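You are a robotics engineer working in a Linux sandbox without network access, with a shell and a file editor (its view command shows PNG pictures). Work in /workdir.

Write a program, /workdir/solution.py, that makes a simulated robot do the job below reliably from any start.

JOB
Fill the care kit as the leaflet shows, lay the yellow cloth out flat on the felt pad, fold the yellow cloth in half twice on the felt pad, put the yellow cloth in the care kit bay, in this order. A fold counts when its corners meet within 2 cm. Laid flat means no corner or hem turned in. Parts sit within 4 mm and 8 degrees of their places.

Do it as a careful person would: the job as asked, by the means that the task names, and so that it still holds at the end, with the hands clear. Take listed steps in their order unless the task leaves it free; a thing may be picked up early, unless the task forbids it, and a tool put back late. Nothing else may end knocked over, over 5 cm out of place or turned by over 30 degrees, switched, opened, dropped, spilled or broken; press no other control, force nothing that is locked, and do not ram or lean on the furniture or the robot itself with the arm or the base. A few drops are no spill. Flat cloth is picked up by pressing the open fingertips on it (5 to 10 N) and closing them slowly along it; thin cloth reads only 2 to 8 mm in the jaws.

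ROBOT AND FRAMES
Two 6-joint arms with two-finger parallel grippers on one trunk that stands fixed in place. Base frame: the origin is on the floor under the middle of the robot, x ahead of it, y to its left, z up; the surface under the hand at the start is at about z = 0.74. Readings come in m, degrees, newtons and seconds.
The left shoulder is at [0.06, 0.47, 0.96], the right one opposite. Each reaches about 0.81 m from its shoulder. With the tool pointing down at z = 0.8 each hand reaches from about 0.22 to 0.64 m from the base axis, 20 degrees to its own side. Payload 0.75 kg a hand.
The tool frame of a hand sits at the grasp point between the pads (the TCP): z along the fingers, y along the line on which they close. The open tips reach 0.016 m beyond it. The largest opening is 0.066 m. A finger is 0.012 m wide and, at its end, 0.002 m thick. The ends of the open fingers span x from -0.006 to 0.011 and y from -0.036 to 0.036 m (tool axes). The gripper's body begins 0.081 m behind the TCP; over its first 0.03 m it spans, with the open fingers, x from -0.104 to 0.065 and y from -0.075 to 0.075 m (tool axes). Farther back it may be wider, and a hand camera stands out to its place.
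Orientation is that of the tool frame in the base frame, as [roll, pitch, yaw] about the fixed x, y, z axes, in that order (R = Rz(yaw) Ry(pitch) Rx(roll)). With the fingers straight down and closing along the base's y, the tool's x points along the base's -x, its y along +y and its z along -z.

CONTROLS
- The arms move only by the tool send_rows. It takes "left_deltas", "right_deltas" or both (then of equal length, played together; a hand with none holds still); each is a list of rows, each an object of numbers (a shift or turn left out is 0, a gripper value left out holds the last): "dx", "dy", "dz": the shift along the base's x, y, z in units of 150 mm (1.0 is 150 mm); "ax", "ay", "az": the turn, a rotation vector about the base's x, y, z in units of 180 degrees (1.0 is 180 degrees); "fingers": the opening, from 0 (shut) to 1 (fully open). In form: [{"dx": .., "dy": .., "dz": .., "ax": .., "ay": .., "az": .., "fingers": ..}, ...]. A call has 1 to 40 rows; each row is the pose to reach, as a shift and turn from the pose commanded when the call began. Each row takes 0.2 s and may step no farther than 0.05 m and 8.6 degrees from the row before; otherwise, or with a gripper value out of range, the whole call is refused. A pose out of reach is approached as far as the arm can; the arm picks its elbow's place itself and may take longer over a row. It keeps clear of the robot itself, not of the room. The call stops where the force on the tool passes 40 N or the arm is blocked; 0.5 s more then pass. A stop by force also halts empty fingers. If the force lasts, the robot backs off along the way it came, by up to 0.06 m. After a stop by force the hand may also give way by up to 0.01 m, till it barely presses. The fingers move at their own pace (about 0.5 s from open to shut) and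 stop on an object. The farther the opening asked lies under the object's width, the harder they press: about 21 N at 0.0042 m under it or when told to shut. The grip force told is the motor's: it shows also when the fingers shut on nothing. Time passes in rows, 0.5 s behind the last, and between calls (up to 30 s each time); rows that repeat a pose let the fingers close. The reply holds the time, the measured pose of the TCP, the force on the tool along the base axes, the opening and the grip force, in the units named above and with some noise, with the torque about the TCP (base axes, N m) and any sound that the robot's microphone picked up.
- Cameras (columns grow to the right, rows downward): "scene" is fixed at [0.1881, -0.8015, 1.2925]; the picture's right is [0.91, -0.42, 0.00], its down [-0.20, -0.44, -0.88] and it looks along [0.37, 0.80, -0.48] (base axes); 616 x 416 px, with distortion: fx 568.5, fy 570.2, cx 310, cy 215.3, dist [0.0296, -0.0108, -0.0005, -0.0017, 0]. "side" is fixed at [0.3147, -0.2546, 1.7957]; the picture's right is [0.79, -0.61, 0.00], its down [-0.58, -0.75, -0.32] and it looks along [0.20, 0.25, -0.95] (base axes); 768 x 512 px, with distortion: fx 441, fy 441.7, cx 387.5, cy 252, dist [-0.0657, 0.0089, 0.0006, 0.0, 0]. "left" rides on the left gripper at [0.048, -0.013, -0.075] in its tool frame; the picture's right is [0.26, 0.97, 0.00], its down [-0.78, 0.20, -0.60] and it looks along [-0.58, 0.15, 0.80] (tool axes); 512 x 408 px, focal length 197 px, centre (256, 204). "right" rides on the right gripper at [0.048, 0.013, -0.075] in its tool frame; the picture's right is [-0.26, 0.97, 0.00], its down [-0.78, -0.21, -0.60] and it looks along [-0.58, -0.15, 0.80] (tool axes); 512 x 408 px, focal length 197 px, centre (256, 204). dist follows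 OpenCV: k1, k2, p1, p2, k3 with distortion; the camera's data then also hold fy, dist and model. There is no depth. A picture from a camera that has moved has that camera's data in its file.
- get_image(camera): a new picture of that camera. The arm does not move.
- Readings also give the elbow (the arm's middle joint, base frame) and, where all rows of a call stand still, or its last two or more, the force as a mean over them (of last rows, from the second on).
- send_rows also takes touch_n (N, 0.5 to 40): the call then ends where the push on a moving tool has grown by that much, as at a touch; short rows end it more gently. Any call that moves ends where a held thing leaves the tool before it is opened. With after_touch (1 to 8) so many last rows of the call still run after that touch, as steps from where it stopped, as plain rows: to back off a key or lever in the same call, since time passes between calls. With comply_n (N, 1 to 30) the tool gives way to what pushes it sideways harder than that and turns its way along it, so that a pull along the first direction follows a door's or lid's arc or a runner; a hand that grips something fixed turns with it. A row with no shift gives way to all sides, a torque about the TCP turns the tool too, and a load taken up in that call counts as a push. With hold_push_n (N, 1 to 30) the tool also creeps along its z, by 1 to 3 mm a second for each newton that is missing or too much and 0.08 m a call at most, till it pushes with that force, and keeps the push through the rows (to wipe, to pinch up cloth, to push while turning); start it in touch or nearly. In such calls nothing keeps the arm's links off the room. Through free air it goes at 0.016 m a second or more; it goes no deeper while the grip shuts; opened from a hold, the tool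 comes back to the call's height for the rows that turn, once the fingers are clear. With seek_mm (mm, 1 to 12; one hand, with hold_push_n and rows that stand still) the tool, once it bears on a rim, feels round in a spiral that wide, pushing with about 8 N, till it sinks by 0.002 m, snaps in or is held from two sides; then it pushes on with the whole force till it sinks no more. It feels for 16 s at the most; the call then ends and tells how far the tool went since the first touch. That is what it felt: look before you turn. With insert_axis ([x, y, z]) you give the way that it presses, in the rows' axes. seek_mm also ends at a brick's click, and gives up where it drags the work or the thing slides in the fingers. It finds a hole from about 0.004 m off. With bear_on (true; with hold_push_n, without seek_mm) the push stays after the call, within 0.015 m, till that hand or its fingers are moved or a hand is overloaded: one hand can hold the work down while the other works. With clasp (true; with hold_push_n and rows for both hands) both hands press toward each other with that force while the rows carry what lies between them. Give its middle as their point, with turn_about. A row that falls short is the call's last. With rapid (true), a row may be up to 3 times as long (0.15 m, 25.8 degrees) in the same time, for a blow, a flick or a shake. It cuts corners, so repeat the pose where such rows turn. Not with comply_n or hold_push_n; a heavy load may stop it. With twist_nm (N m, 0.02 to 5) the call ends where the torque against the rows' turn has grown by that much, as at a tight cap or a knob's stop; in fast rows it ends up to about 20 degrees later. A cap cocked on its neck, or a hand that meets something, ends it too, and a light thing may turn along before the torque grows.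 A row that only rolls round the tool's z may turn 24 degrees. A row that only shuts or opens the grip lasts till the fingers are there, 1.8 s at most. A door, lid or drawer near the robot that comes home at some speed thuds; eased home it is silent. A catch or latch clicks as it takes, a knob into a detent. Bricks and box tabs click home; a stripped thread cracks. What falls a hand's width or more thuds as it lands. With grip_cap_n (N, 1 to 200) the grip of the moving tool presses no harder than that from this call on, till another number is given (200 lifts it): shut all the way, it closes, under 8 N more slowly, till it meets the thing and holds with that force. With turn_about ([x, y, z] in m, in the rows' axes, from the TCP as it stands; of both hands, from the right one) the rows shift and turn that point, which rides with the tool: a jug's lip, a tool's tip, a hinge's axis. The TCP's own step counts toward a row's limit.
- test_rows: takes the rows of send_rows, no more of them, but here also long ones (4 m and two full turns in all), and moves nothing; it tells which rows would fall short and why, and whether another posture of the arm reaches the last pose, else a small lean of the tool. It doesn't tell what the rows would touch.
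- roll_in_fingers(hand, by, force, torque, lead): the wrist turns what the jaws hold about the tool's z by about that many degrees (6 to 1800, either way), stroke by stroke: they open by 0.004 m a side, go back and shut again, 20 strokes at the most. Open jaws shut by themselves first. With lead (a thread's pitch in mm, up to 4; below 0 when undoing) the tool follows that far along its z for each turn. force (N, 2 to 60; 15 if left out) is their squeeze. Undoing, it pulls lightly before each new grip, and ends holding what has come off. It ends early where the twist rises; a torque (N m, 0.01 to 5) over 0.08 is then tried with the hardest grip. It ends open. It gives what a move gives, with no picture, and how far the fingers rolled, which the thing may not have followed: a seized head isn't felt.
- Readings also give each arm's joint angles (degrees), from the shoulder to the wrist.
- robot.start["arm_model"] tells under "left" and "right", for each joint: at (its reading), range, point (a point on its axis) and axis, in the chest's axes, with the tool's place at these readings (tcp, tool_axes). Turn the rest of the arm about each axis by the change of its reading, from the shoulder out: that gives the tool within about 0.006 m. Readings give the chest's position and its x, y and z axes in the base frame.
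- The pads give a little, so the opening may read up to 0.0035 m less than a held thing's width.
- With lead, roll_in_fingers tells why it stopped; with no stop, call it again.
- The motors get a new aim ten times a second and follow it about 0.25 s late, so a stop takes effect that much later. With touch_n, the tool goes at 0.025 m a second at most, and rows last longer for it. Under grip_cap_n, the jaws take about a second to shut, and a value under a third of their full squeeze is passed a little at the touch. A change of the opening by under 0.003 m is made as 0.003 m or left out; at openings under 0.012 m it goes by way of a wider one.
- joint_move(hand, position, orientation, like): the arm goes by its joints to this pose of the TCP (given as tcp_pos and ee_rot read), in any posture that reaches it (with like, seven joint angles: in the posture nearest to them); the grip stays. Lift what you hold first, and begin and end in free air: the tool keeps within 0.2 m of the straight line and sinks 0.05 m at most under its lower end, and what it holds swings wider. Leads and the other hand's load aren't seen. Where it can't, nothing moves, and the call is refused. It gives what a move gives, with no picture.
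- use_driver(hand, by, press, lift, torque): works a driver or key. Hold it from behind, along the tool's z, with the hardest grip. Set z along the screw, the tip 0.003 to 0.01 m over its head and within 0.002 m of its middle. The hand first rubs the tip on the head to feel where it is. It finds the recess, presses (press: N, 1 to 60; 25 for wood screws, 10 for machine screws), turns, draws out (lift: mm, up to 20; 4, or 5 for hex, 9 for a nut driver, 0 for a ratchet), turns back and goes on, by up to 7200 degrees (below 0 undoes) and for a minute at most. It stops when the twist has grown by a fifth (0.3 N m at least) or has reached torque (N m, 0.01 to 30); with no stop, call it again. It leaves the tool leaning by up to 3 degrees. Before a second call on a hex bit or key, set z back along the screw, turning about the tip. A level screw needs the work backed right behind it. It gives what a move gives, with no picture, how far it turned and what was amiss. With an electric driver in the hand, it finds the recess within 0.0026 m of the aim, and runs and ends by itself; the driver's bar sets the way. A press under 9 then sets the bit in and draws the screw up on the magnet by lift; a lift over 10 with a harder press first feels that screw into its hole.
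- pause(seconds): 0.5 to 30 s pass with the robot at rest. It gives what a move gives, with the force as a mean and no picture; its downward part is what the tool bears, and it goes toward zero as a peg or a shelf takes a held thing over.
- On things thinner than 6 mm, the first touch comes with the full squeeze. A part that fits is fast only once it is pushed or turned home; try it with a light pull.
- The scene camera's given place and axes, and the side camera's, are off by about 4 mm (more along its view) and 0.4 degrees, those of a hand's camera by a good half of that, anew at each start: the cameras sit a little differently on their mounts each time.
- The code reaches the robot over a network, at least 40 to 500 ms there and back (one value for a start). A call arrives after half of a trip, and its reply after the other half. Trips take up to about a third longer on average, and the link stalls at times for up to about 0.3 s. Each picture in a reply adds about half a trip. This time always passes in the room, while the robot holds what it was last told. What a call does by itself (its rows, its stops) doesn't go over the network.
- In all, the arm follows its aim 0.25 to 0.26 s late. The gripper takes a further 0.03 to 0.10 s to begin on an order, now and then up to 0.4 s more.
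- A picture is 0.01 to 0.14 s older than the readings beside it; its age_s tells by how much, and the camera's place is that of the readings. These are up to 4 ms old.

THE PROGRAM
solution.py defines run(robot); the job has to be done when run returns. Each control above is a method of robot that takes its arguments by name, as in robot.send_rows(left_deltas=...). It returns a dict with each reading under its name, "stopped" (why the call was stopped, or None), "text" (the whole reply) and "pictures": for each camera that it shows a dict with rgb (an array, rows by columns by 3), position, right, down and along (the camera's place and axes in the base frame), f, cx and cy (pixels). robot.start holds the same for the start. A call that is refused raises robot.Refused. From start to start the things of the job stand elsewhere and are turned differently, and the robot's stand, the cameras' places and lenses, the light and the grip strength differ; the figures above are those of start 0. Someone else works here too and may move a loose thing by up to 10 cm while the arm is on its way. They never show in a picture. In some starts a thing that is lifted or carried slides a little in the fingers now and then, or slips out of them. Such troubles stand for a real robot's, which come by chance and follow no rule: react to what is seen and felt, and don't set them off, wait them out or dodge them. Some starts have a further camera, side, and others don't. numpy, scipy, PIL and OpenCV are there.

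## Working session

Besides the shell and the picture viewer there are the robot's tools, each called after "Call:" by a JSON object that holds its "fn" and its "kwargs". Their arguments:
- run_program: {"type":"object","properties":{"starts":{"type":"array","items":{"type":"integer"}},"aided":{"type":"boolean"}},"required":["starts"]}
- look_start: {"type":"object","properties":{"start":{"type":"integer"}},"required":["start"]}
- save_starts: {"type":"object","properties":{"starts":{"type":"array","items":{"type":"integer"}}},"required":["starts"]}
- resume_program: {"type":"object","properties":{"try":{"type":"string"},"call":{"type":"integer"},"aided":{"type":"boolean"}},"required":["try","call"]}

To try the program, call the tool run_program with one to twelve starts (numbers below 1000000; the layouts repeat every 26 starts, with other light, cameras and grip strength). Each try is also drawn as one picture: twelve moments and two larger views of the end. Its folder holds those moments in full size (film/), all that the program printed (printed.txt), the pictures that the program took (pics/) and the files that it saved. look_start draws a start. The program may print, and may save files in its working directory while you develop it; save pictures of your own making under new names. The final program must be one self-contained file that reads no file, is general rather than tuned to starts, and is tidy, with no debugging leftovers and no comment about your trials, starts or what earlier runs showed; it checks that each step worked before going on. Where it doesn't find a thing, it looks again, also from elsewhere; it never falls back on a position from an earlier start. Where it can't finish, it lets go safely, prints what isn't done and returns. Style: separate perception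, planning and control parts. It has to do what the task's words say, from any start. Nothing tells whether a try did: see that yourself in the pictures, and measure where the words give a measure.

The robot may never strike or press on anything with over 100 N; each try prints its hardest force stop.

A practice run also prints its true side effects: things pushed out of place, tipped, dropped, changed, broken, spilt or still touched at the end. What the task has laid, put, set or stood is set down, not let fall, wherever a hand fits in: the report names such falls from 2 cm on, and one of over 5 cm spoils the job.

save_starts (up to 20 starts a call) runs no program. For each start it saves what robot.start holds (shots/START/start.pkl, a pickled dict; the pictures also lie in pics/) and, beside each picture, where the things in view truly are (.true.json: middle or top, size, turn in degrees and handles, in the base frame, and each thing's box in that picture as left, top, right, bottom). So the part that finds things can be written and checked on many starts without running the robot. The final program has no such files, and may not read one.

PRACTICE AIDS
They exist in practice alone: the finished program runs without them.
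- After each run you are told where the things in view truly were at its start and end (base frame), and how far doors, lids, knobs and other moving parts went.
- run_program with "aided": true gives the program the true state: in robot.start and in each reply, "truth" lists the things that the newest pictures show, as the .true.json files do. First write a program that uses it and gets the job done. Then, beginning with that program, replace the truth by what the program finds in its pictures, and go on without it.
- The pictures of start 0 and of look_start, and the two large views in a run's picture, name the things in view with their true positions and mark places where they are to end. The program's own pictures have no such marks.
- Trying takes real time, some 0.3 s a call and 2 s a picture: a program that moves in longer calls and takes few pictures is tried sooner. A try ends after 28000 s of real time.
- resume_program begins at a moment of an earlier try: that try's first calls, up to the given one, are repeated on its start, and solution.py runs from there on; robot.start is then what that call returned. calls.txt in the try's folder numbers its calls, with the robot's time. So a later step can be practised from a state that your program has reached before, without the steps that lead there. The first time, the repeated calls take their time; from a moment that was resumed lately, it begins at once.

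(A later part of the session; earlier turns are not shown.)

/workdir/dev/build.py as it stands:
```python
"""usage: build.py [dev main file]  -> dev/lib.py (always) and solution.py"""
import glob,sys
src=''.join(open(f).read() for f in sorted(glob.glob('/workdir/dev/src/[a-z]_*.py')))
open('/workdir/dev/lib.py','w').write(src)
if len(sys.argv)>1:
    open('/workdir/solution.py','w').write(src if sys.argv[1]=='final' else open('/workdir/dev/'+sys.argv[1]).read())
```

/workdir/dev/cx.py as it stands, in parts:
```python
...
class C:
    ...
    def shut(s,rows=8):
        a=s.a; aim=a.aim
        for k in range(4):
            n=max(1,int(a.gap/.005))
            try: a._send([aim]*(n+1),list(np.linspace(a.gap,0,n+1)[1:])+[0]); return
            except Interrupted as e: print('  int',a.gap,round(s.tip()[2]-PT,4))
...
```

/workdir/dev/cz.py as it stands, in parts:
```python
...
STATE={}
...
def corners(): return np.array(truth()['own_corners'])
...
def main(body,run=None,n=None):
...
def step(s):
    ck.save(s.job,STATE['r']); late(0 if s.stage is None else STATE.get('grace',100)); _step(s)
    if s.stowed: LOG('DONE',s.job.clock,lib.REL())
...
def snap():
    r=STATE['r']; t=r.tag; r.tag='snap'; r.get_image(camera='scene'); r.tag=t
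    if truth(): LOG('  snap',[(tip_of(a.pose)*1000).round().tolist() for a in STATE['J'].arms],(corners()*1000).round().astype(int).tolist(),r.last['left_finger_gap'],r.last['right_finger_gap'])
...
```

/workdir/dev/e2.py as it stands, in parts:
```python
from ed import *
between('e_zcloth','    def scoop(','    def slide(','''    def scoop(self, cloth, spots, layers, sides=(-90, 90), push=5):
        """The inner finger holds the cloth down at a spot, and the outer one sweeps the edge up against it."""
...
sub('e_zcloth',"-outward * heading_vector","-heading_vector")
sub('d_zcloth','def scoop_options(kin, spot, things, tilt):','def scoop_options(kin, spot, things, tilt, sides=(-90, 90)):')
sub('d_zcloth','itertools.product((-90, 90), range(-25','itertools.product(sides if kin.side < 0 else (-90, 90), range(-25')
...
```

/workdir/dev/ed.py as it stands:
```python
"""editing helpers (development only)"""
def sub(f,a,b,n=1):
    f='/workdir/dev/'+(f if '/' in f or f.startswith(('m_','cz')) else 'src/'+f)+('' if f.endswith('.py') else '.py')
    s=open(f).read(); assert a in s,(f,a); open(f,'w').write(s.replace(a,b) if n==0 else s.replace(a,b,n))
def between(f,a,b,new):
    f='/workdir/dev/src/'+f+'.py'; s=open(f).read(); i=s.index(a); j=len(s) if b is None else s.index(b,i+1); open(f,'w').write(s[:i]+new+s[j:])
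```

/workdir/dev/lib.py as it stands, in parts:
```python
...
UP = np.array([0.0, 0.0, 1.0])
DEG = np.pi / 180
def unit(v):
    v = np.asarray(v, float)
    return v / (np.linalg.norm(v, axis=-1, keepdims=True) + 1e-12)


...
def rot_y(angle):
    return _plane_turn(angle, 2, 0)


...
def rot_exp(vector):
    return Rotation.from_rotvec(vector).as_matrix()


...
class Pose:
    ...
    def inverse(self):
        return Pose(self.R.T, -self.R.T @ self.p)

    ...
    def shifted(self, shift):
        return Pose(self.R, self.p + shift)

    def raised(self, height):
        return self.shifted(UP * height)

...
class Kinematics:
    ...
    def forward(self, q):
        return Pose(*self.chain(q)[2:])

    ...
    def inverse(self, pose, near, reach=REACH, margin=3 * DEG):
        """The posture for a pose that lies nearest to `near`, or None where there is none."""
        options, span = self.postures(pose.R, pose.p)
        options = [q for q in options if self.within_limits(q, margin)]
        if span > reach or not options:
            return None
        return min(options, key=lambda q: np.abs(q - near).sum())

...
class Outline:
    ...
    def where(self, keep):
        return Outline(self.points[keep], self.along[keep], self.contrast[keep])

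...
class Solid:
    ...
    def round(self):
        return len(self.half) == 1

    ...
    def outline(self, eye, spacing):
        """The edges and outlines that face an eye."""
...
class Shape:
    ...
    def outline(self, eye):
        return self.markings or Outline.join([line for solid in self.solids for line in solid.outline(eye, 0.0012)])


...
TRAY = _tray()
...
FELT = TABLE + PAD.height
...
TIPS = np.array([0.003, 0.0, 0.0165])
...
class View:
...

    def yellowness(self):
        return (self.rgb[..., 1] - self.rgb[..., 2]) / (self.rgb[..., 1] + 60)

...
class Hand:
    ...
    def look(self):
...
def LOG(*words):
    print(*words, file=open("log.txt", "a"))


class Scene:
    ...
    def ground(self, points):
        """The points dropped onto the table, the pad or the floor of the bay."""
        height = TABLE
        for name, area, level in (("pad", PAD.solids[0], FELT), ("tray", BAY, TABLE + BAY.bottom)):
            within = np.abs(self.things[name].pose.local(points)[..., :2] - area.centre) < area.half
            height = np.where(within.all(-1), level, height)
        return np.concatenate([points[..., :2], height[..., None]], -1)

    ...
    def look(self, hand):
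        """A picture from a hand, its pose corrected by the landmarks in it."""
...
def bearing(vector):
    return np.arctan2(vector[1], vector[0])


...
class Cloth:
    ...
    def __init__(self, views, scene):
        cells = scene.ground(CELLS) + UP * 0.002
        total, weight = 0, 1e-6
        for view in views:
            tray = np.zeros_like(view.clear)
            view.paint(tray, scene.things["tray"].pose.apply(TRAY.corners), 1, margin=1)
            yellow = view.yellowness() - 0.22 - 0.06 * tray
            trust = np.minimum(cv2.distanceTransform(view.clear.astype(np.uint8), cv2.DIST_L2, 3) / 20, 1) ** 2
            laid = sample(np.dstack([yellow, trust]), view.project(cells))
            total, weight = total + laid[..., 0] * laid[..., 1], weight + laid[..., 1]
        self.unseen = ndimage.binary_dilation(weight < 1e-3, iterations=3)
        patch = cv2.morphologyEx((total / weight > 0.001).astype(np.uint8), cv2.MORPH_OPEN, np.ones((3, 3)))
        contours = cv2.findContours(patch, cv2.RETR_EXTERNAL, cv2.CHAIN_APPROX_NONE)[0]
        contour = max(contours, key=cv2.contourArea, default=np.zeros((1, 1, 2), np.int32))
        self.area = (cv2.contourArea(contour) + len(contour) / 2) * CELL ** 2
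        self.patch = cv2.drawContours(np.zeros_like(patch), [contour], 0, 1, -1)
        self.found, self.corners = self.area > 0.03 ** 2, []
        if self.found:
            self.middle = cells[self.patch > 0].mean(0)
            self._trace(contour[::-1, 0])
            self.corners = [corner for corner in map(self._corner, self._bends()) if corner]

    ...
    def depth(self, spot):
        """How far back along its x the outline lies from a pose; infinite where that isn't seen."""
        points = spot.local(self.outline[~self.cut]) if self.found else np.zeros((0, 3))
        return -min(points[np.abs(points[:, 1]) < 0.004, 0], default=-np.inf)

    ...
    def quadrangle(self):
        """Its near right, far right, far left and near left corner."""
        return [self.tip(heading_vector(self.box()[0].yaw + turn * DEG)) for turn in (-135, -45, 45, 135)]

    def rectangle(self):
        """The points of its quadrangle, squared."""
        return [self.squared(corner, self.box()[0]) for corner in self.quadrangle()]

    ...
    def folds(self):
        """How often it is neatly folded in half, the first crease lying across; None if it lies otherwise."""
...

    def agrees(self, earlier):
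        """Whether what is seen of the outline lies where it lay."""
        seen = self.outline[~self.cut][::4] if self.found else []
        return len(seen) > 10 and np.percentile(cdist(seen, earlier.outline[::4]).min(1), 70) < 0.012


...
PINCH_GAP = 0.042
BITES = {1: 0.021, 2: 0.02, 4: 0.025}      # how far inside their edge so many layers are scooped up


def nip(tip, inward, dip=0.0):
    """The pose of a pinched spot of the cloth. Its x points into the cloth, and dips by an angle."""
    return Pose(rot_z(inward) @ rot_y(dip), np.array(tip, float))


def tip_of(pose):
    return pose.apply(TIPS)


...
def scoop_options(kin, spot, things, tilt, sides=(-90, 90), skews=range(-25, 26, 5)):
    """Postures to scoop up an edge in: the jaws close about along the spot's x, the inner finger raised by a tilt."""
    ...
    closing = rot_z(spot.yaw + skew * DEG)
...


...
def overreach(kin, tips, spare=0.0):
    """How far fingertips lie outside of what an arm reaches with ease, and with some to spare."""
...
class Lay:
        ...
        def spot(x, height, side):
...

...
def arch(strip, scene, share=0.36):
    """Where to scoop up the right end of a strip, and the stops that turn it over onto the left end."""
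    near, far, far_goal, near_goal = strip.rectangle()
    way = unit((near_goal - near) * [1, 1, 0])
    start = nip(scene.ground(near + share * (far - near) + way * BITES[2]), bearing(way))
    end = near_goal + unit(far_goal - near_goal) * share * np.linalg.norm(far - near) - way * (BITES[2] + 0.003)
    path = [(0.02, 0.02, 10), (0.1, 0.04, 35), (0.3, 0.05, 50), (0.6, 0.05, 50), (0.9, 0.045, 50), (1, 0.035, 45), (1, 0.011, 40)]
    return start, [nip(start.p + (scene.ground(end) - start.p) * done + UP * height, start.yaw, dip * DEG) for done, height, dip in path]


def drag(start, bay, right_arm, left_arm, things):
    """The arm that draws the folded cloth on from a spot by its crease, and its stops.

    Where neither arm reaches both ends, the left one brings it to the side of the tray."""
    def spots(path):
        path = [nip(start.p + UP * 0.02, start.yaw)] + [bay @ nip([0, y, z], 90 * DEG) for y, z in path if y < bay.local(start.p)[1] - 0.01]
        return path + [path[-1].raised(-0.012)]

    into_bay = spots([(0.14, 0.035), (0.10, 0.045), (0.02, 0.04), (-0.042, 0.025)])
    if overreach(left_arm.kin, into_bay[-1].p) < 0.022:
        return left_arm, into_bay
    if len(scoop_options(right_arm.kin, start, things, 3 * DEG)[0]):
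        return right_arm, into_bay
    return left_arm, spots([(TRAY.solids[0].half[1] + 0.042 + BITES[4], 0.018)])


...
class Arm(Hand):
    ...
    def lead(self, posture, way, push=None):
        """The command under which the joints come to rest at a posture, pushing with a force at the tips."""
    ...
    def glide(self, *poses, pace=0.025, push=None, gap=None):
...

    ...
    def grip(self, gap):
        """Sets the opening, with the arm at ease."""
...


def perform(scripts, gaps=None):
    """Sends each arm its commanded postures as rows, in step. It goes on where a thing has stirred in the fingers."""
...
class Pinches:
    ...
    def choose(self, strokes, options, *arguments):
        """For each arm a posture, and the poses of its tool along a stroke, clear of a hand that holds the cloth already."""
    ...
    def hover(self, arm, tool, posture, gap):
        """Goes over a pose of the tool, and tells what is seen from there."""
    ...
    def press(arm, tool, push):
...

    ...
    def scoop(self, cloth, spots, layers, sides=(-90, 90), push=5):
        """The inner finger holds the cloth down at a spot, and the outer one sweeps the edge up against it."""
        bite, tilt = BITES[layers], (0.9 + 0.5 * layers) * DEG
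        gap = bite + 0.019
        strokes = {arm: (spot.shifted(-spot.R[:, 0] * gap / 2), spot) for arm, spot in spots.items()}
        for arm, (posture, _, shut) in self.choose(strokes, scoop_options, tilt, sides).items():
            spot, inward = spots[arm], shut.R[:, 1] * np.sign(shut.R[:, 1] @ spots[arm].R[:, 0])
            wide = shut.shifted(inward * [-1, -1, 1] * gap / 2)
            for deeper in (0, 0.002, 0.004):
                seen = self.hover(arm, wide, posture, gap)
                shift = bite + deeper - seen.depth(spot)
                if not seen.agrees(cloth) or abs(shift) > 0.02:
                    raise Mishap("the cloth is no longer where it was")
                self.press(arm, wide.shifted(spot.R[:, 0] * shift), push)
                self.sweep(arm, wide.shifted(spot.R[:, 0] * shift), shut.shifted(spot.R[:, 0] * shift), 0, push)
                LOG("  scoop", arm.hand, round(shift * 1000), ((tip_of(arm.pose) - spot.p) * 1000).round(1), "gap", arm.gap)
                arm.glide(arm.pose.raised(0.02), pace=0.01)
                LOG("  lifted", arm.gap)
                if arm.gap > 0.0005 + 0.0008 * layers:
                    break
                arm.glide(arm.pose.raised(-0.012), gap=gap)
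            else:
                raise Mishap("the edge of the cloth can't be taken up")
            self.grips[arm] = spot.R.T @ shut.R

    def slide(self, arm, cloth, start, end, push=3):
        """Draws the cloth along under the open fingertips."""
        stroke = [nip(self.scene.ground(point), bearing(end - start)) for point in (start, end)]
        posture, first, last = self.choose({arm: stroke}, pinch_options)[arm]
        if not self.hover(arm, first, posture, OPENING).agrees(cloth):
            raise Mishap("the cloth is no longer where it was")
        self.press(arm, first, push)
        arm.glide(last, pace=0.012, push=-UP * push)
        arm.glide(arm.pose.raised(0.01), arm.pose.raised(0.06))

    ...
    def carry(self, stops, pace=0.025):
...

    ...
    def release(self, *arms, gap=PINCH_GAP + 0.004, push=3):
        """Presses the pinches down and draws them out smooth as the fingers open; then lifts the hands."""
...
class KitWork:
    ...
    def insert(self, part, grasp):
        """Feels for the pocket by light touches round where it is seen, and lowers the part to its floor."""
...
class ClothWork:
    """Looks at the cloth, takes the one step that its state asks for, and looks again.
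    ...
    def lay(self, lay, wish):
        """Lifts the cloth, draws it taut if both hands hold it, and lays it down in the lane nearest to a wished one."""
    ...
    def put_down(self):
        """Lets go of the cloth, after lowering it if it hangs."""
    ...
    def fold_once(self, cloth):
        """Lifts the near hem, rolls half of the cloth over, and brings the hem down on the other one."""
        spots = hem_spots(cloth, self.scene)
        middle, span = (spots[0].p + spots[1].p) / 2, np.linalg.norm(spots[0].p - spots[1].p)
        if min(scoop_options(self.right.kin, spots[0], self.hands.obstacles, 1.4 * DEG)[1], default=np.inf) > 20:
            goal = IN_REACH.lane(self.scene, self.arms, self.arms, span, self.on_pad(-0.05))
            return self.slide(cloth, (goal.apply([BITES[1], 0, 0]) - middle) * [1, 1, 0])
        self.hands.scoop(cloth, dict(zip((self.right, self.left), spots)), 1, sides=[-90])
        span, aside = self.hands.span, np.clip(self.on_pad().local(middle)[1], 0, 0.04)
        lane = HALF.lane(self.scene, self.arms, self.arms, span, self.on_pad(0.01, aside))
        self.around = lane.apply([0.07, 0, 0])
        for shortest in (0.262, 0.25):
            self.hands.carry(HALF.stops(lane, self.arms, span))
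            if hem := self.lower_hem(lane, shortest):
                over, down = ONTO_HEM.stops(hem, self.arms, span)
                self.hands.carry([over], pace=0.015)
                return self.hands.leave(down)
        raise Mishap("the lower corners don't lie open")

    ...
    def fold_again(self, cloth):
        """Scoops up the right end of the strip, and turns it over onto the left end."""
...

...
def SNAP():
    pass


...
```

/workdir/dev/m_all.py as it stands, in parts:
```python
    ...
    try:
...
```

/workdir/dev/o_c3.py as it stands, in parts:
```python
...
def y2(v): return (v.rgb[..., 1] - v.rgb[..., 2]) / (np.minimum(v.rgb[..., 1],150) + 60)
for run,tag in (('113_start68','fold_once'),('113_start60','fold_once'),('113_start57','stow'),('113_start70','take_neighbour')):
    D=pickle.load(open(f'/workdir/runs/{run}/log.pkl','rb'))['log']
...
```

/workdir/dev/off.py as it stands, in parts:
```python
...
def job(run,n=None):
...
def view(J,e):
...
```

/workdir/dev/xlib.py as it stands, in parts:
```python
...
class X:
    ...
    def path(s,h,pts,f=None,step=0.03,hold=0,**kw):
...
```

```bash
cd /workdir/dev; cp -r src src_0940; cat > e.py <<'E'
from ed import *
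sub('c_perception','''    def yellowness(self):
        return (self.rgb[..., 1] - self.rgb[..., 2]) / (self.rgb[..., 1] + 60)''','''    def yellowness(self, glare):
        """The lack of blue relative to the brightness, which counts only up to that of a glare."""
        return (self.rgb[..., 1] - self.rgb[..., 2]) / (np.minimum(self.rgb[..., 1], glare) + 60)''')
sub('c_sight','yellow = view.yellowness() - 0.22 - 0.06 * tray','yellow = np.where(tray > 0, view.yellowness(np.inf) - 0.28, view.yellowness(150) - 0.22)')
sub('c_sight','''    def agrees(self, earlier):
        """Whether what is seen of the outline lies where it lay."""
        seen = self.outline[~self.cut][::4] if self.found else []
''','''    def agrees(self, earlier, point):
        """Whether what is seen of the outline around a point lies where it lay."""
        seen = self.outline[~self.cut & (np.linalg.norm(self.outline - point, axis=1) < 0.14)][::4] if self.found else []
''')
sub('e_zcloth','seen.agrees(cloth)','seen.agrees(cloth, spot.p)')
sub('e_zcloth','.agrees(cloth):','.agrees(cloth, start):')
sub('d_zcloth','''BITES = {1: 0.021, 2: 0.02, 4: 0.025}      # how far inside their edge so many layers are scooped up
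''','''BITES = {1: 0.021, 2: 0.02, 4: 0.025}                   # how far inside their edge so many layers are scooped up
TILTS = {1: 1.4 * DEG, 2: 18 * DEG, 4: 24 * DEG}        # and how far the jaws tilt, to have the outer finger on the ground
''')
sub('e_zcloth','bite, tilt = BITES[layers], (0.9 + 0.5 * layers) * DEG','bite, tilt = BITES[layers], TILTS[layers]')
sub('e_zcloth','self.grips[arm] = spot.R.T @ shut.R\n\n    def slide','self.grips[arm] = (spot.R @ rot_y(-tilt)).T @ shut.R\n\n    def slide')
sub('g_cloth','self.hands.obstacles, 1.4 * DEG)','self.hands.obstacles, TILTS[1])')
E
PYTHONPATH=. python e.py; grep -n "yellowness" src/*.py; python build.py m_all.py; cat > t60.py <<'E'
from off import *
J,L=job('113_start65',170)
kin=J.left.kin
for y in (.02,.07,.12):
  for x in (.42,.47,.52):
    sp=nip([x,y+.02,FELT],90*DEG); row=[]
    for tilt in (2,12,18,24):
        P,c=scoop_options(kin,sp,[],tilt*DEG)
        if len(c):
            q=P[np.argmin(c)]; z=kin.forward(q).R[:,2]; row.append(f'{c.min():5.1f} lean {np.arcsin(z[0])/DEG:3.0f} q5 {q[4]/DEG:3.0f}')
        else: row.append('none')
    print(x,y,row)
E
PYTHONPATH=.:$PYTHONPATH python t60.py
```

```text
src/c_perception.py:88:    def yellowness(self, glare):
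src/c_perception.py:556:        cloth = cv2.morphologyEx((view.yellowness() > 0.3).astype(np.uint8), cv2.MORPH_OPEN, np.ones((7, 7)))
src/c_sight.py:54:            yellow = np.where(tray > 0, view.yellowness(np.inf) - 0.28, view.yellowness(150) - 0.22)
0.42 0.02 ['  0.0 lean  -0 q5  71', '  0.2 lean   8 q5  78', '  0.7 lean  16 q5  79', '  1.4 lean  24 q5  81']
0.47 0.02 ['  0.2 lean   8 q5  70', '  0.9 lean  20 q5  71', '  1.7 lean  26 q5  74', '  2.7 lean  34 q5  71']
0.52 0.02 ['  1.0 lean  22 q5  60', '  2.3 lean  29 q5  64', '  3.2 lean  37 q5  63', '  5.2 lean  41 q5  62']
0.42 0.07 ['  0.0 lean   0 q5  62', '  0.1 lean  -2 q5  78', '  0.1 lean  -2 q5  87', '  0.2 lean   6 q5  87']
0.47 0.07 ['  0.0 lean   0 q5  70', '  0.1 lean   4 q5  79', '  0.4 lean  10 q5  81', '  0.8 lean  16 q5  82']
0.52 0.07 ['  0.1 lean   8 q5  69', '  0.7 lean  18 q5  69', '  1.2 lean  22 q5  73', '  2.0 lean  30 q5  72']
0.42 0.12 ['  0.0 lean   0 q5  56', '  0.1 lean  -2 q5  70', '  0.1 lean  -2 q5  77', '  0.1 lean  -2 q5  85']
0.47 0.12 ['  0.0 lean   0 q5  63', '  0.0 lean  -2 q5  77', '  0.1 lean  -2 q5  85', '  0.2 lean   4 q5  86']
0.52 0.12 ['  0.0 lean   0 q5  72', '  0.1 lean   6 q5  75', '  0.3 lean  10 q5  78', '  0.7 lean  16 q5  78']
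```

```bash
cd /workdir/dev; cat > e.py <<'E'
from ed import *
sub('c_perception','view.yellowness() > 0.3','view.yellowness(np.inf) > 0.3')
sub('d_zcloth','''    if overreach(left_arm.kin, into_bay[-1].p) < 0.022:
        return left_arm, into_bay
    if len(scoop_options(right_arm.kin, start, things, 3 * DEG)[0]):
        return right_arm, into_bay
    return left_arm, spots([(TRAY.solids[0].half[1] + 0.042 + BITES[4], 0.018)])''','''    if not overreach(left_arm.kin, into_bay[-1].p):
        return left_arm, into_bay
    if min(scoop_options(right_arm.kin, start, things, TILTS[4])[1], default=np.inf) < 15:
        return right_arm, into_bay
    return left_arm, spots([(TRAY.solids[0].half[1] + 0.055 + BITES[4], 0.018)])''')
sub('d_zcloth','(0.02, 0.02, 10), (0.1, 0.04, 35)','(0.02, 0.02, 0), (0.1, 0.04, 25)')
sub('e_zcloth','LOG("  lifted", arm.gap)','LOG("  lifted", arm.gap); SNAP()')
sub('e_zcloth','if arm.gap > 0.0005 + 0.0008 * layers:','if arm.gap > 0.0013:')
E
PYTHONPATH=. python e.py; cat > m_r.py <<'E'
import sys; sys.path.insert(0,'/workdir/dev')
from cz import *
STATE['real']=400
def body(J,W,r):
    for i in range(4):
        try: W.step()
        except Mishap as m: LOG('MISHAP',m); W.put_down()
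        if W.stowed or W.stage is None: break
def stop(s,c): pass
ClothWork.open_up=stop
run=main(body,[('113_start65',170),('113_start58',248),('113_start57',350)])
E
python build.py m_r.py; grep -n "^170 \|^169 " ../runs/113_start65/calls.txt; cat build.py
```

```text
169:169 332.5 s send_rows
170:170 333.8 s pause
"""usage: build.py [dev main file]  -> dev/lib.py (always) and solution.py"""
import glob,sys
src=''.join(open(f).read() for f in sorted(glob.glob('/workdir/dev/src/[a-z]_*.py')))
open('/workdir/dev/lib.py','w').write(src)
if len(sys.argv)>1:
    open('/workdir/solution.py','w').write(src if sys.argv[1]=='final' else open('/workdir/dev/'+sys.argv[1]).read())
```

Call:
{"fn": "resume_program", "kwargs": {"try": "113_start65", "call": 170, "aided": true}}

```text
start 65: the program ran to its end; ended at 377 s after 26 calls; force stops 1, the hardest at 40 N; side effects: none; picture: runs/114_start65/film.png
truly, at the start (base frame, m): care kit tray middle [0.561, -0.123, 0.753], turned -91.0 degrees; small oil bottle middle [0.792, -0.271, 0.783], turned -71.0 degrees; beeswax tin middle [0.707, -0.3, 0.752], turned -73.0 degrees; round wax dauber middle [0.603, -0.283, 0.776], turned -112.0 degrees; cork rubbing block middle [0.562, -0.363, 0.756], turned -119.0 degrees; cream filler stick middle [0.415, -0.337, 0.774], turned -74.0 degrees; orange filler stick middle [0.441, -0.277, 0.774], turned -74.0 degrees; red filler stick middle [0.455, -0.325, 0.774], turned -74.0 degrees; black filler stick middle [0.401, -0.289, 0.774], turned -74.0 degrees; yellow cloth middle [0.59, 0.24, 0.763], its own corners [[0.555, 0.229, 0.744], [0.61, 0.159, 0.744], [0.53, 0.21, 0.769], [0.662, 0.332, 0.748]], 20% lying open; felt pad top [0.605,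 0.215, 0.743], turned -90.0 degrees; care kit bay top [0.507, -0.122, 0.746], turned -91.0 degrees; orange pocket tape middle [0.298, -1.11, 0.753], turned -90.0 degrees
truly, at the end (base frame, m): care kit tray middle [0.561, -0.123, 0.753], turned -91.0 degrees; small oil bottle middle [0.792, -0.271, 0.783], turned -71.0 degrees; beeswax tin middle [0.707, -0.3, 0.752], turned -73.0 degrees; round wax dauber middle [0.603, -0.283, 0.776], turned -112.0 degrees; cork rubbing block middle [0.562, -0.363, 0.756], turned -119.0 degrees; cream filler stick middle [0.415, -0.337, 0.774], turned -74.0 degrees; orange filler stick middle [0.441, -0.277, 0.774], turned -74.0 degrees; red filler stick middle [0.455, -0.325, 0.774], turned -74.0 degrees; black filler stick middle [0.401, -0.289, 0.774], turned -74.0 degrees; yellow cloth middle [0.516, 0.22, 0.751], its own corners [[0.427, 0.11, 0.747], [0.468, 0.311, 0.744], [0.454, 0.297, 0.751], [0.483, 0.32, 0.76]], 34% lying open; felt pad top [0.605, 0.215, 0.743], turned -90.0 degrees; care kit bay top [0.507, -0.122, 0.746], turned -91.0 degrees; wax stick block middle [0.428, -0.307, 0.749], turned -74.0 degrees
real 50 sim 376.7 calls 196 pics 6
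```

```bash
cd /workdir/dev; cut -c1-250 ../runs/114_start65/log.txt; python raw.py 114 $(seq -s, 170 196) 3 600
```

```text
ck 171
   reg left tray r0 sup 0.85 n 200 chi 15.3
shape 0.513 [146. 291.] [140, 293, 135, 281] 0.94 [0.6, 0.6, 0.8, 1.1] [[0, -6], [133, -9], [140, 16], [5, 0]] (0.51, [[0, 0, 0], [-11, 275, 0], [-18, 260, 6], [8, 7, 17]], [18, 20, 255, 261, 269, 275])
[177] t=344 fold_again
  choose 7.5 [[53.0, 66.0, 46.0, -39.0, 59.0, 53.0]]
   reg left tray r0 sup 0.74 n 37 chi 1.8
  STOPPED stopped in row 6 (left hand): the force on the tool passed its limit a
  scoop left 1 [ -8.7 -25.4   4.8] gap 0.0019
  lifted 0.0019
  snap [[515.0, 33.0, 763.0], [380.0, -471.0, 982.0]] [[472, 35, 744], [468, 311, 744], [454, 293, 750], [475, 31, 768]] 0.0019 0.0143
  leave [[1.0, 0.0, -3.0]]
  snap [[518.0, 293.0, 751.0], [380.0, -471.0, 982.0]] [[426, 111, 748], [468, 311, 744], [454, 295, 750], [486, 307, 779]] 0.0019 0.0143
ck 192
shape 0.35 [157. 249.] [182, 137, 113, 225] 0.7 [1.0, 2.4, 0.5, 1.2] [[2, -6], [171, 63], [118, -10], [5, 1]] (0.34, [[0, 0, 0], [41, 201, -3], [27, 187, 4], [56, 210, 13]], [21, 24, 38, 189, 205, 218])
ck 196
```

View /workdir/view/a.png

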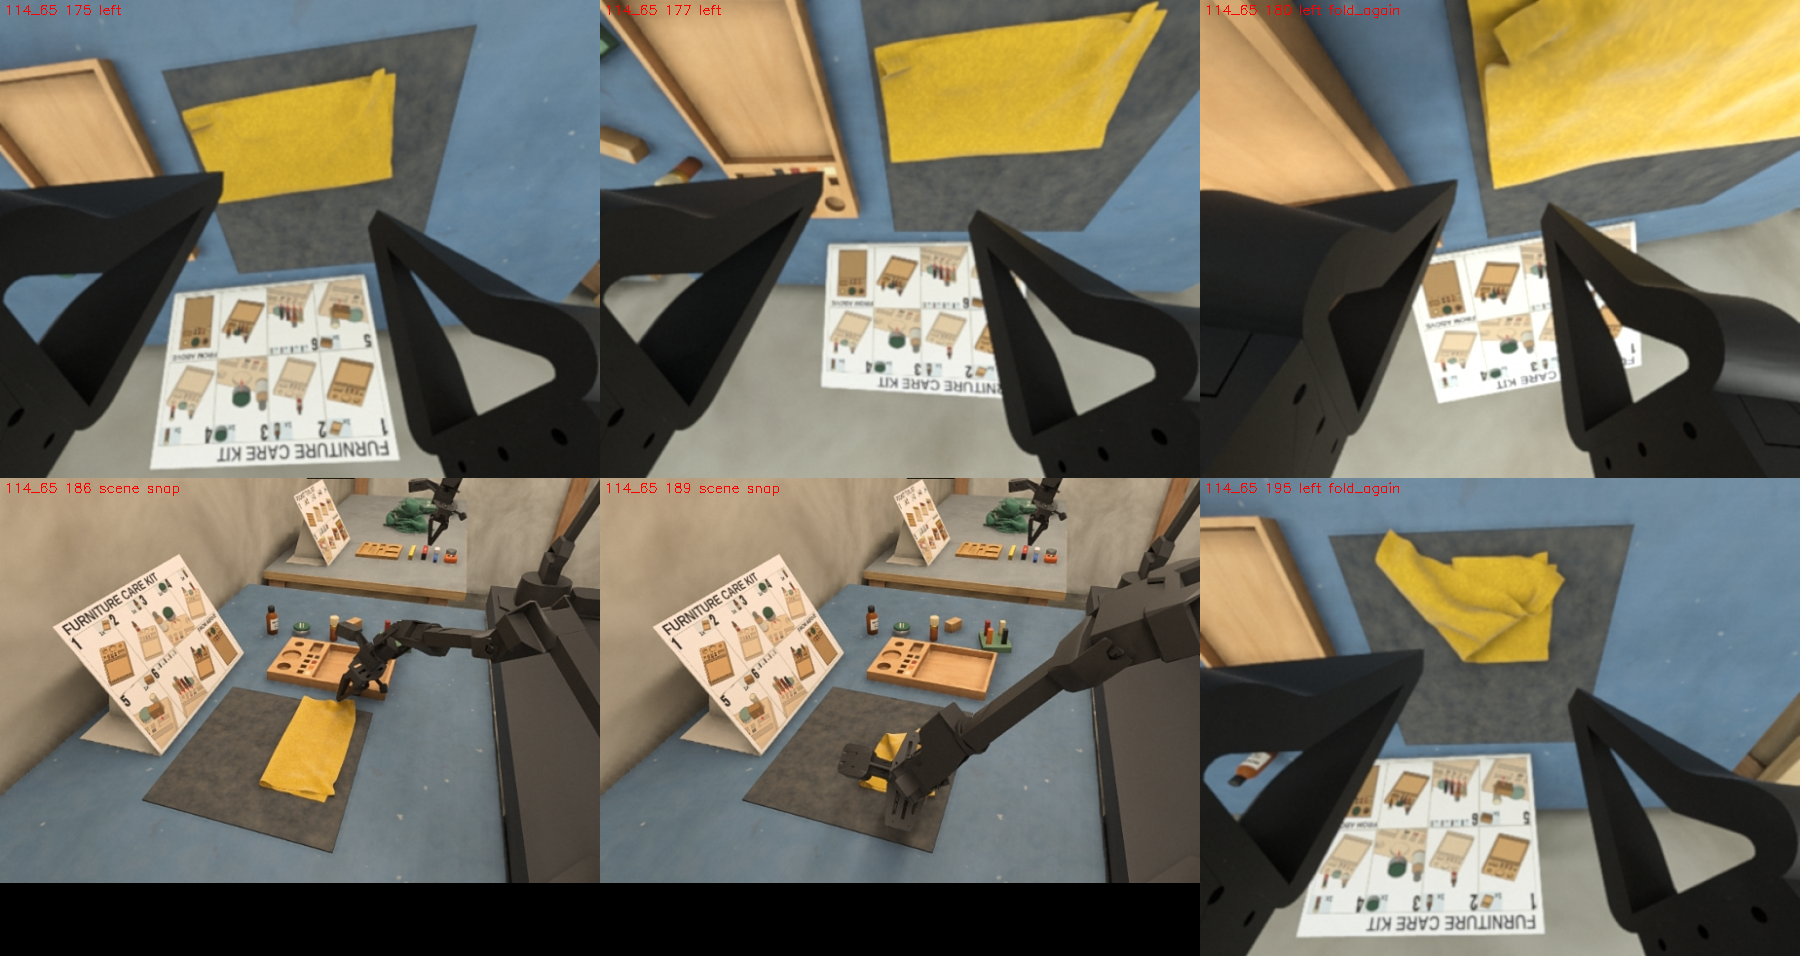

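```bash
cd /workdir/dev; cat > e.py <<'E'
from ed import *
sub('e_zcloth','gap = bite + 0.019','gap = bite + (0.019 if layers == 1 else 0.011)')
E
PYTHONPATH=. python e.py; cat > m_r.py <<'E'
import sys; sys.path.insert(0,'/workdir/dev')
from cz import *
STATE['real']=400
def body(J,W,r):
    c=W.look(W.around,.36); c.folds()
    rect=c.rectangle(); c.rectangle=lambda: rect[::-1]
    W.fold_again(c)
    c=W.look(W.around,.36); c.folds()
    # scoop the open ends
    near, far = (corner.point for corner in c.quadrangle()[3:1:-1])
    inward = -unit(np.cross(UP, far - near))
    start = nip(J.scene.ground((near + far) / 2 + inward * BITES[4]), bearing(inward))
    W.hands.scoop(c,{J.left:start},4)
    W.hands.carry([{J.left:nip(start.p+UP*z+[0,y,0],start.yaw)} for y,z in ((0,.04),(-.05,.1),(-.07,.18))],pace=.015); snap()
    W.hands.carry([{J.left:nip(start.p+UP*z+[0,y,0],start.yaw,d*DEG)} for y,z,d in ((-.09,.14,0),(-.06,.1,0),(0,.03,0),(.02,.012,0))],pace=.015); snap()
    W.hands.release(J.left,gap=.03,push=0)
    c=W.look(W.around,.36); c.folds()
run=main(body,[('113_start65',170),('113_start58',248),('113_start57',350)])
E
python build.py m_r.py
```

```text
(no output)
```

Call:
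{"fn": "resume_program", "kwargs": {"try": "113_start65", "call": 170, "aided": true}}

```text
start 65: the program ran to its end; ended at 426 s after 50 calls; force stops 0; side effects: none; picture: runs/115_start65/film.png
truly, at the start (base frame, m): care kit tray middle [0.561, -0.123, 0.753], turned -91.0 degrees; small oil bottle middle [0.792, -0.271, 0.783], turned -71.0 degrees; beeswax tin middle [0.707, -0.3, 0.752], turned -73.0 degrees; round wax dauber middle [0.603, -0.283, 0.776], turned -112.0 degrees; cork rubbing block middle [0.562, -0.363, 0.756], turned -119.0 degrees; cream filler stick middle [0.415, -0.337, 0.774], turned -74.0 degrees; orange filler stick middle [0.441, -0.277, 0.774], turned -74.0 degrees; red filler stick middle [0.455, -0.325, 0.774], turned -74.0 degrees; black filler stick middle [0.401, -0.289, 0.774], turned -74.0 degrees; yellow cloth middle [0.59, 0.24, 0.763], its own corners [[0.555, 0.229, 0.744], [0.61, 0.159, 0.744], [0.53, 0.21, 0.769], [0.662, 0.332, 0.748]], 20% lying open; felt pad top [0.605, 0.215, 0.743], turned -90.0 degrees; care kit bay top [0.507, -0.122, 0.746], turned -91.0 degrees; orange pocket tape middle [0.298, -1.11, 0.753], turned -90.0 degrees
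truly, at the end (base frame, m): care kit tray middle [0.561, -0.123, 0.753], turned -91.0 degrees; small oil bottle middle [0.792, -0.271, 0.783], turned -71.0 degrees; beeswax tin middle [0.707, -0.3, 0.752], turned -73.0 degrees; round wax dauber middle [0.603, -0.283, 0.776], turned -112.0 degrees; cork rubbing block middle [0.562, -0.363, 0.756], turned -119.0 degrees; cream filler stick middle [0.415, -0.337, 0.774], turned -74.0 degrees; orange filler stick middle [0.441, -0.277, 0.774], turned -74.0 degrees; red filler stick middle [0.455, -0.325, 0.774], turned -74.0 degrees; black filler stick middle [0.401, -0.289, 0.774], turned -74.0 degrees; yellow cloth middle [0.533, 0.147, 0.763], its own corners [[0.487, 0.113, 0.744], [0.483, 0.204, 0.744], [0.499, 0.05, 0.744], [0.504, 0.077, 0.746]], 22% lying open; felt pad top [0.605, 0.215, 0.743], turned -90.0 degrees; care kit bay top [0.507, -0.122, 0.746], turned -91.0 degrees; wax stick block middle [0.428, -0.307, 0.749], turned -74.0 degrees
real 132 sim 425.7 calls 220 pics 13
```

```bash
cd /workdir/dev; cut -c1-250 ../runs/115_start65/log.txt; python raw.py 115 $(seq -s, 178 230) 3 600
```

```text
   reg left tray r0 sup 0.80 n 82 chi 0.1
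   reg left tray r0 sup 0.83 n 199 chi 10.2
   reg left pad r0 sup 0.89 n 80 chi 22.1
shape 0.512 [146. 291.] [141, 294, 135, 281] 0.94 [0.6, 0.7, 0.8, 1.3] [[1, -6], [133, -10], [140, 16], [6, -1]] (0.51, [[0, 0, 0], [-11, 275, 0], [-18, 260, 6], [8, 7, 17]], [18, 20, 255, 261, 269, 275])
[176] t=343 fold_again
  choose 0.2 [[13.0, 41.0, 89.0, 24.0, 47.0, -1.0]]
  scoop left 2 [2.4 1.7 1.4] gap 0.0
  lifted 0.0
  snap [[518.0, 297.0, 763.0], [380.0, -472.0, 982.0]] [[476, 39, 744], [467, 313, 744], [459, 301, 750], [484, 46, 761]] 0.0 0.0143
  scoop left 10 [ 3.6 -5.7  1.9] gap 0.0019
  lifted 0.0019
  snap [[521.0, 289.0, 765.0], [379.0, -472.0, 982.0]] [[476, 39, 744], [472, 310, 744], [473, 311, 752], [483, 46, 761]] 0.0019 0.0143
  leave [[1.0, 0.0, -1.0]]
  snap [[526.0, 59.0, 753.0], [379.0, -472.0, 983.0]] [[476, 38, 744], [441, 225, 748], [487, 40, 762], [476, 40, 747]] 0.0019 0.0143
shape 0.342 [163. 229.] [139, 144, 174, 192] 0.72 [1.0, 0.7, 1.4, 0.4] [[3, -4], [134, -5], [170, -47], [2, -1]] (0.33, [[0, 0, 0], [-34, 186, 5], [8, 0, 13], [1, 1, 3]], [3, 12, 15, 188, 189, 191])
  choose 0.2 [[23.0, 54.0, 66.0, 28.0, 62.0, -6.0]]
   reg left tray r0 sup 0.51 n 44 chi 1.0
  scoop left -11 [ 8.9 18.8  4.7] gap 0.0024
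  lifted 0.0024
  snap [[528.0, 195.0, 767.0], [379.0, -472.0, 983.0]] [[475, 39, 744], [456, 233, 744], [483, 39, 756], [476, 40, 747]] 0.0024 0.0143
  snap [[522.0, 107.0, 922.0], [379.0, -472.0, 983.0]] [[486, 110, 744], [478, 155, 859], [491, 70, 744], [485, 76, 744]] 0.0024 0.0143
  snap [[523.0, 197.0, 755.0], [379.0, -472.0, 983.0]] [[487, 113, 744], [483, 206, 744], [500, 50, 744], [504, 77, 746]] 0.0024 0.0143
   reg left tray r0 sup 0.78 n 158 chi 0.0
shape 0.245 [147. 197.] [134, 78, 144, 181] 0.66 [2.2, inf, 1.1, inf] [[2, -7], [111, 37], [133, -12], [-8, 18]] (0.22, [[0, 0, 0], [-4, 91, 0], [12, -63, 0], [17, -36, 2]], [28, 40, 64, 91, 129, 155])
ck 220
```

View /workdir/view/a.png

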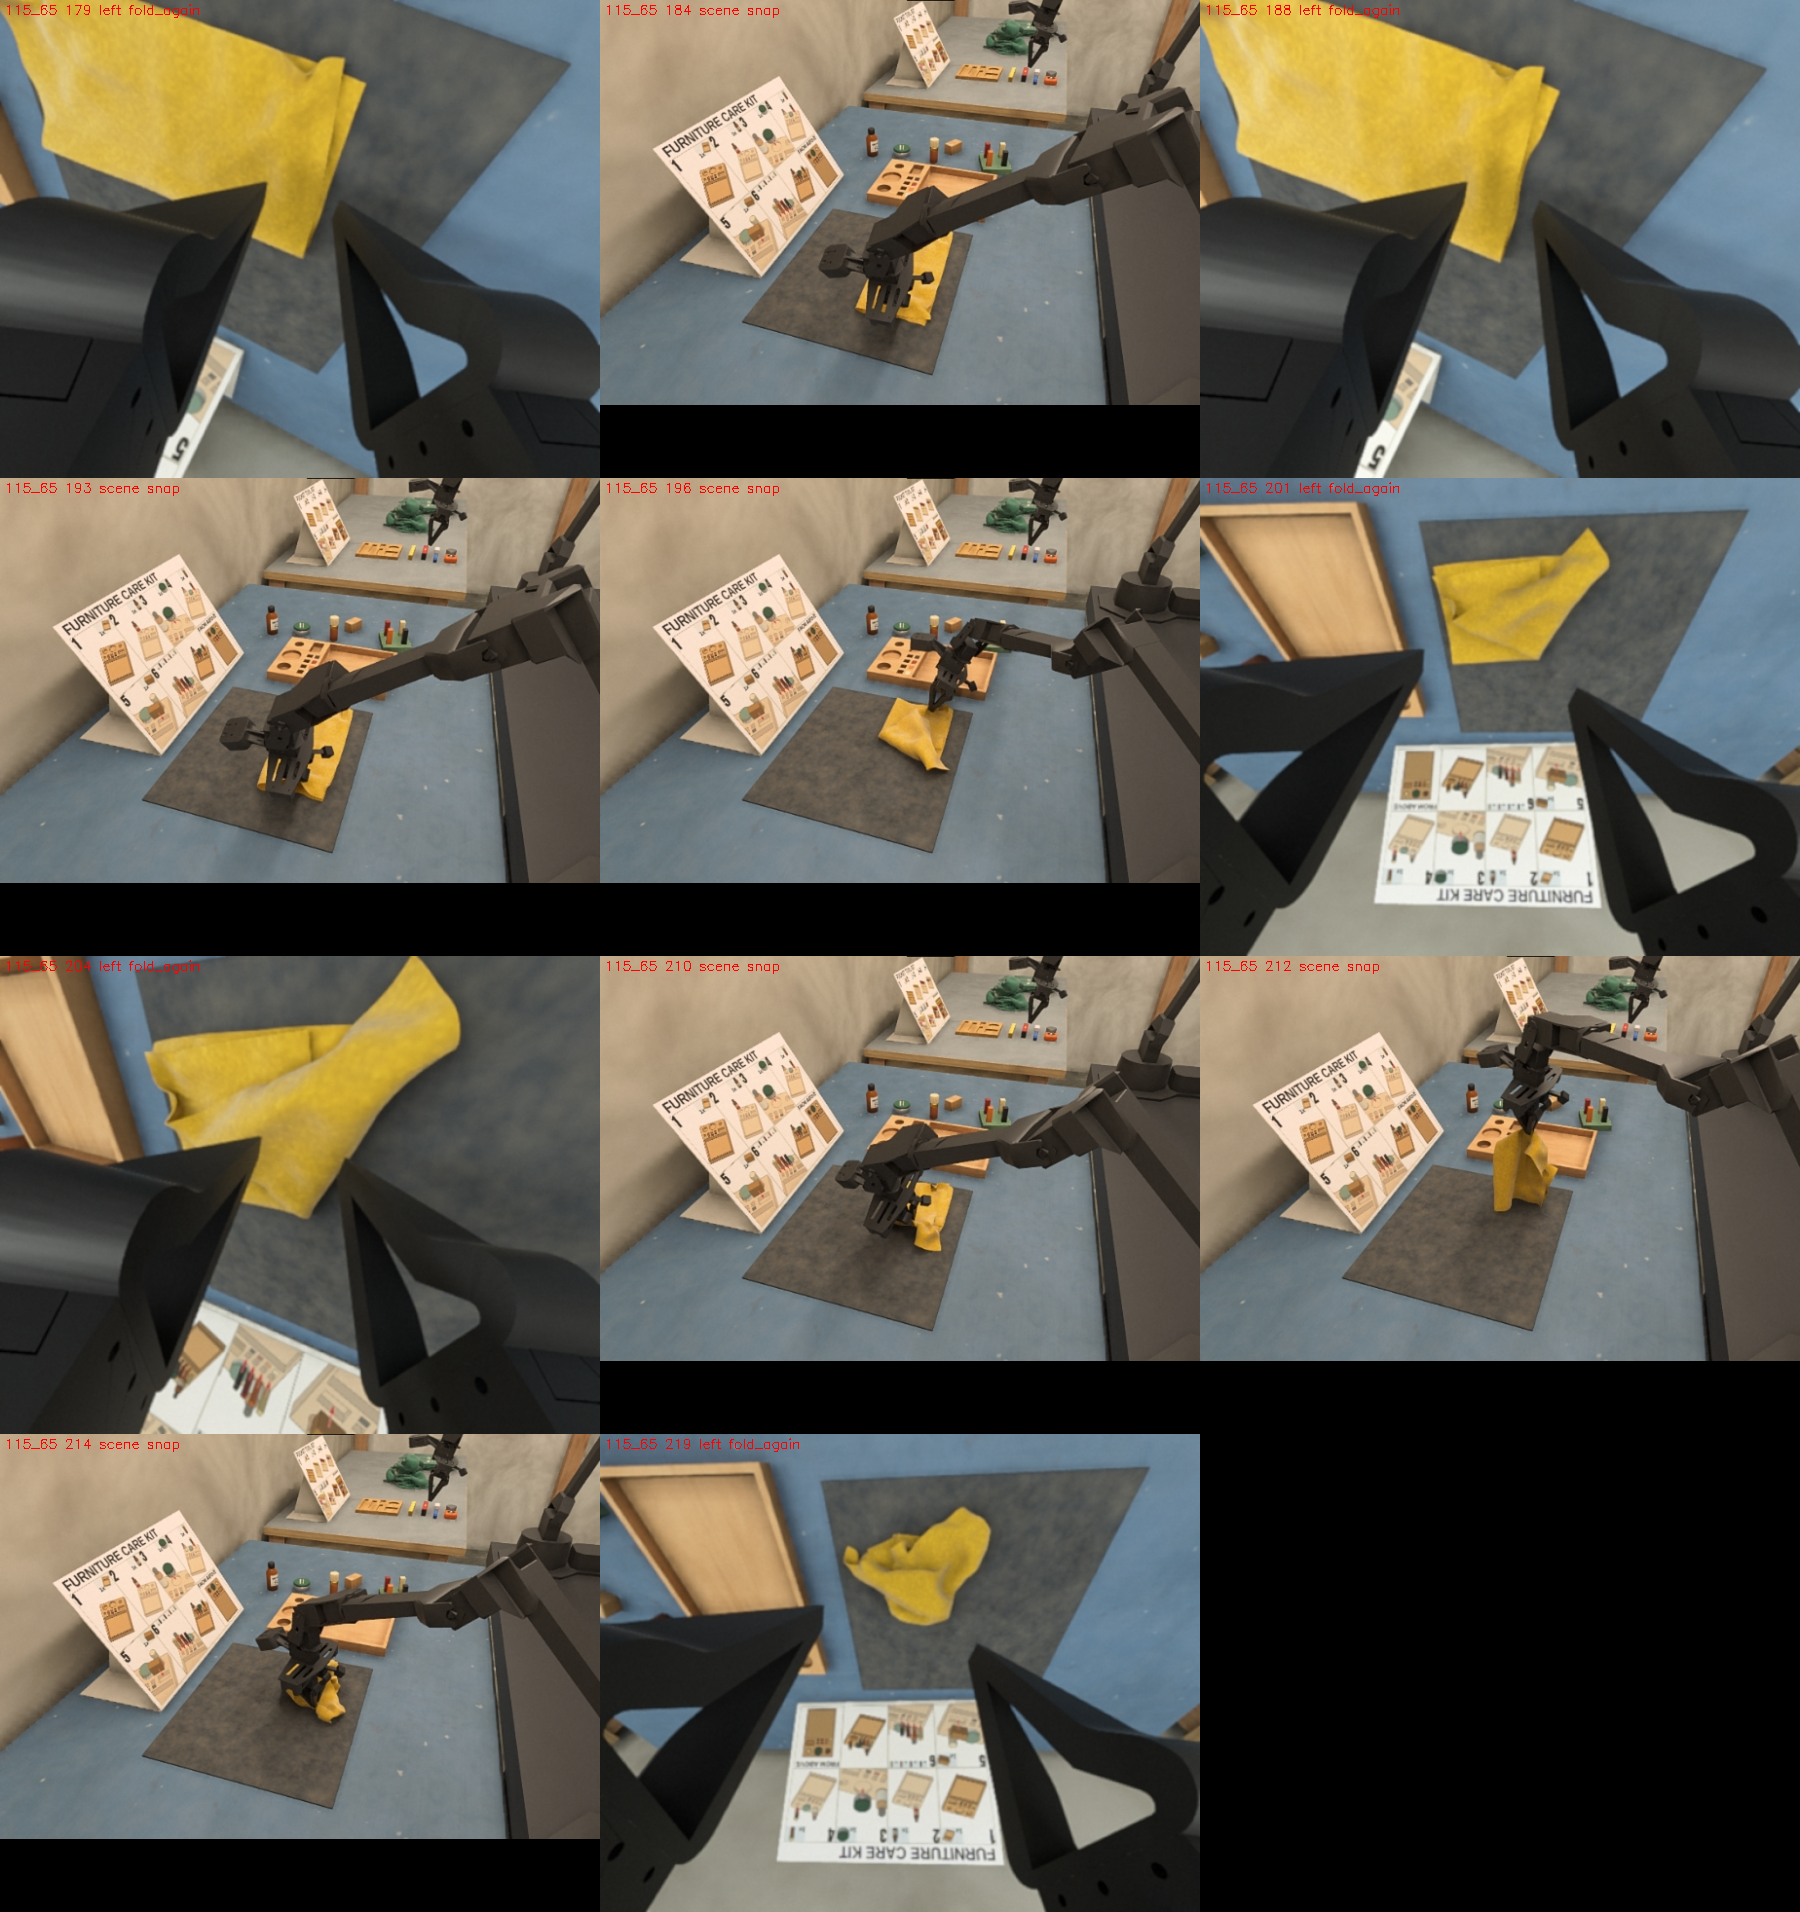

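```bash
cd /workdir/dev; cat > m_s.py <<'E'
import sys; sys.path.insert(0,'/workdir/dev')
from cz import *
def trial(J,W,r,spot,bite,t0,t1,push,extra=.011,pics=(),step=.005):
    H,arm=W.hands,J.left; gap=bite+extra
    spot=spot.shifted(spot.R[:,0]*bite)
    posture,_,shut=H.choose({arm:(spot.shifted(-spot.R[:,0]*gap/2),spot)},scoop_options,t1*DEG,(-90,90))[arm]
    inward=unit(shut.R[:,1]*np.sign(shut.R[:,1]@spot.R[:,0])*[1,1,0])
    def pose(g):
        t=np.interp(g,[6e-3,bite],[t1,t0])*DEG
        R=rot_exp(np.cross(inward,UP)*(t-t1*DEG))@shut.R
        return Pose(R,spot.p+(-inward*np.cos(t)+UP*np.sin(t))*g/2-R@TIPS)
    seen=H.hover(arm,pose(gap),posture,gap); sh=spot.R[:,0]*(bite-seen.depth(spot))
    K0=corners()
    H.press(arm,pose(gap).shifted(sh),push); r.tag='close'
    LOG('TRIAL',bite,t0,t1,push,'shift',(sh*1000).round(),'z',((tip_of(arm.pose)-spot.p)*1000).round(1))
    gs=[gap]+list(pics)+[0]
    for a,b in zip(gs,gs[1:]):
        gaps=np.r_[np.linspace(a,b,int(abs(a-b)/step)+2)[1:],b]
        P=[arm.kin.inverse(pose(g).shifted(sh),arm.posture,reach=.6045,margin=DEG) for g in np.r_[a,gaps]]
        perform({arm:[arm.lead(p,np.sign(P[-1]-P[0]),(inward*.8-UP)*push) for p in P[1:]]},list(gaps))
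        r.get_image(camera='left'); LOG('  ',b,arm.gap,((tip_of(arm.pose)-spot.p-sh)*1000).round(1))
    arm.glide(arm.pose.raised(.02),arm.pose.raised(.045),pace=.012); r.get_image(camera='left')
    LOG('  RESULT gap',arm.gap,((corners()-K0)*1000).round().astype(int).tolist())
    arm.glide(arm.pose.raised(-.035).shifted(-inward*.012)); arm.grip(.03); arm.glide(arm.pose.raised(.06))
def body(J,W,r):
    c=W.look(W.around,.3); a,b,c2,d=c.rectangle()
    g=J.scene.ground
    trial(J,W,r,nip(g(d+unit(c2-d)*.05),bearing(a-d)),.021,8,12,5,pics=(.02,.014,.008))
    trial(J,W,r,nip(g(a+unit(d-a)*.06),bearing(b-a)),.021,8,12,5,pics=(.02,.014,.008))
run=main(body,[('113_start65',170)])
E
python build.py m_s.py
```

```text
(no output)
```

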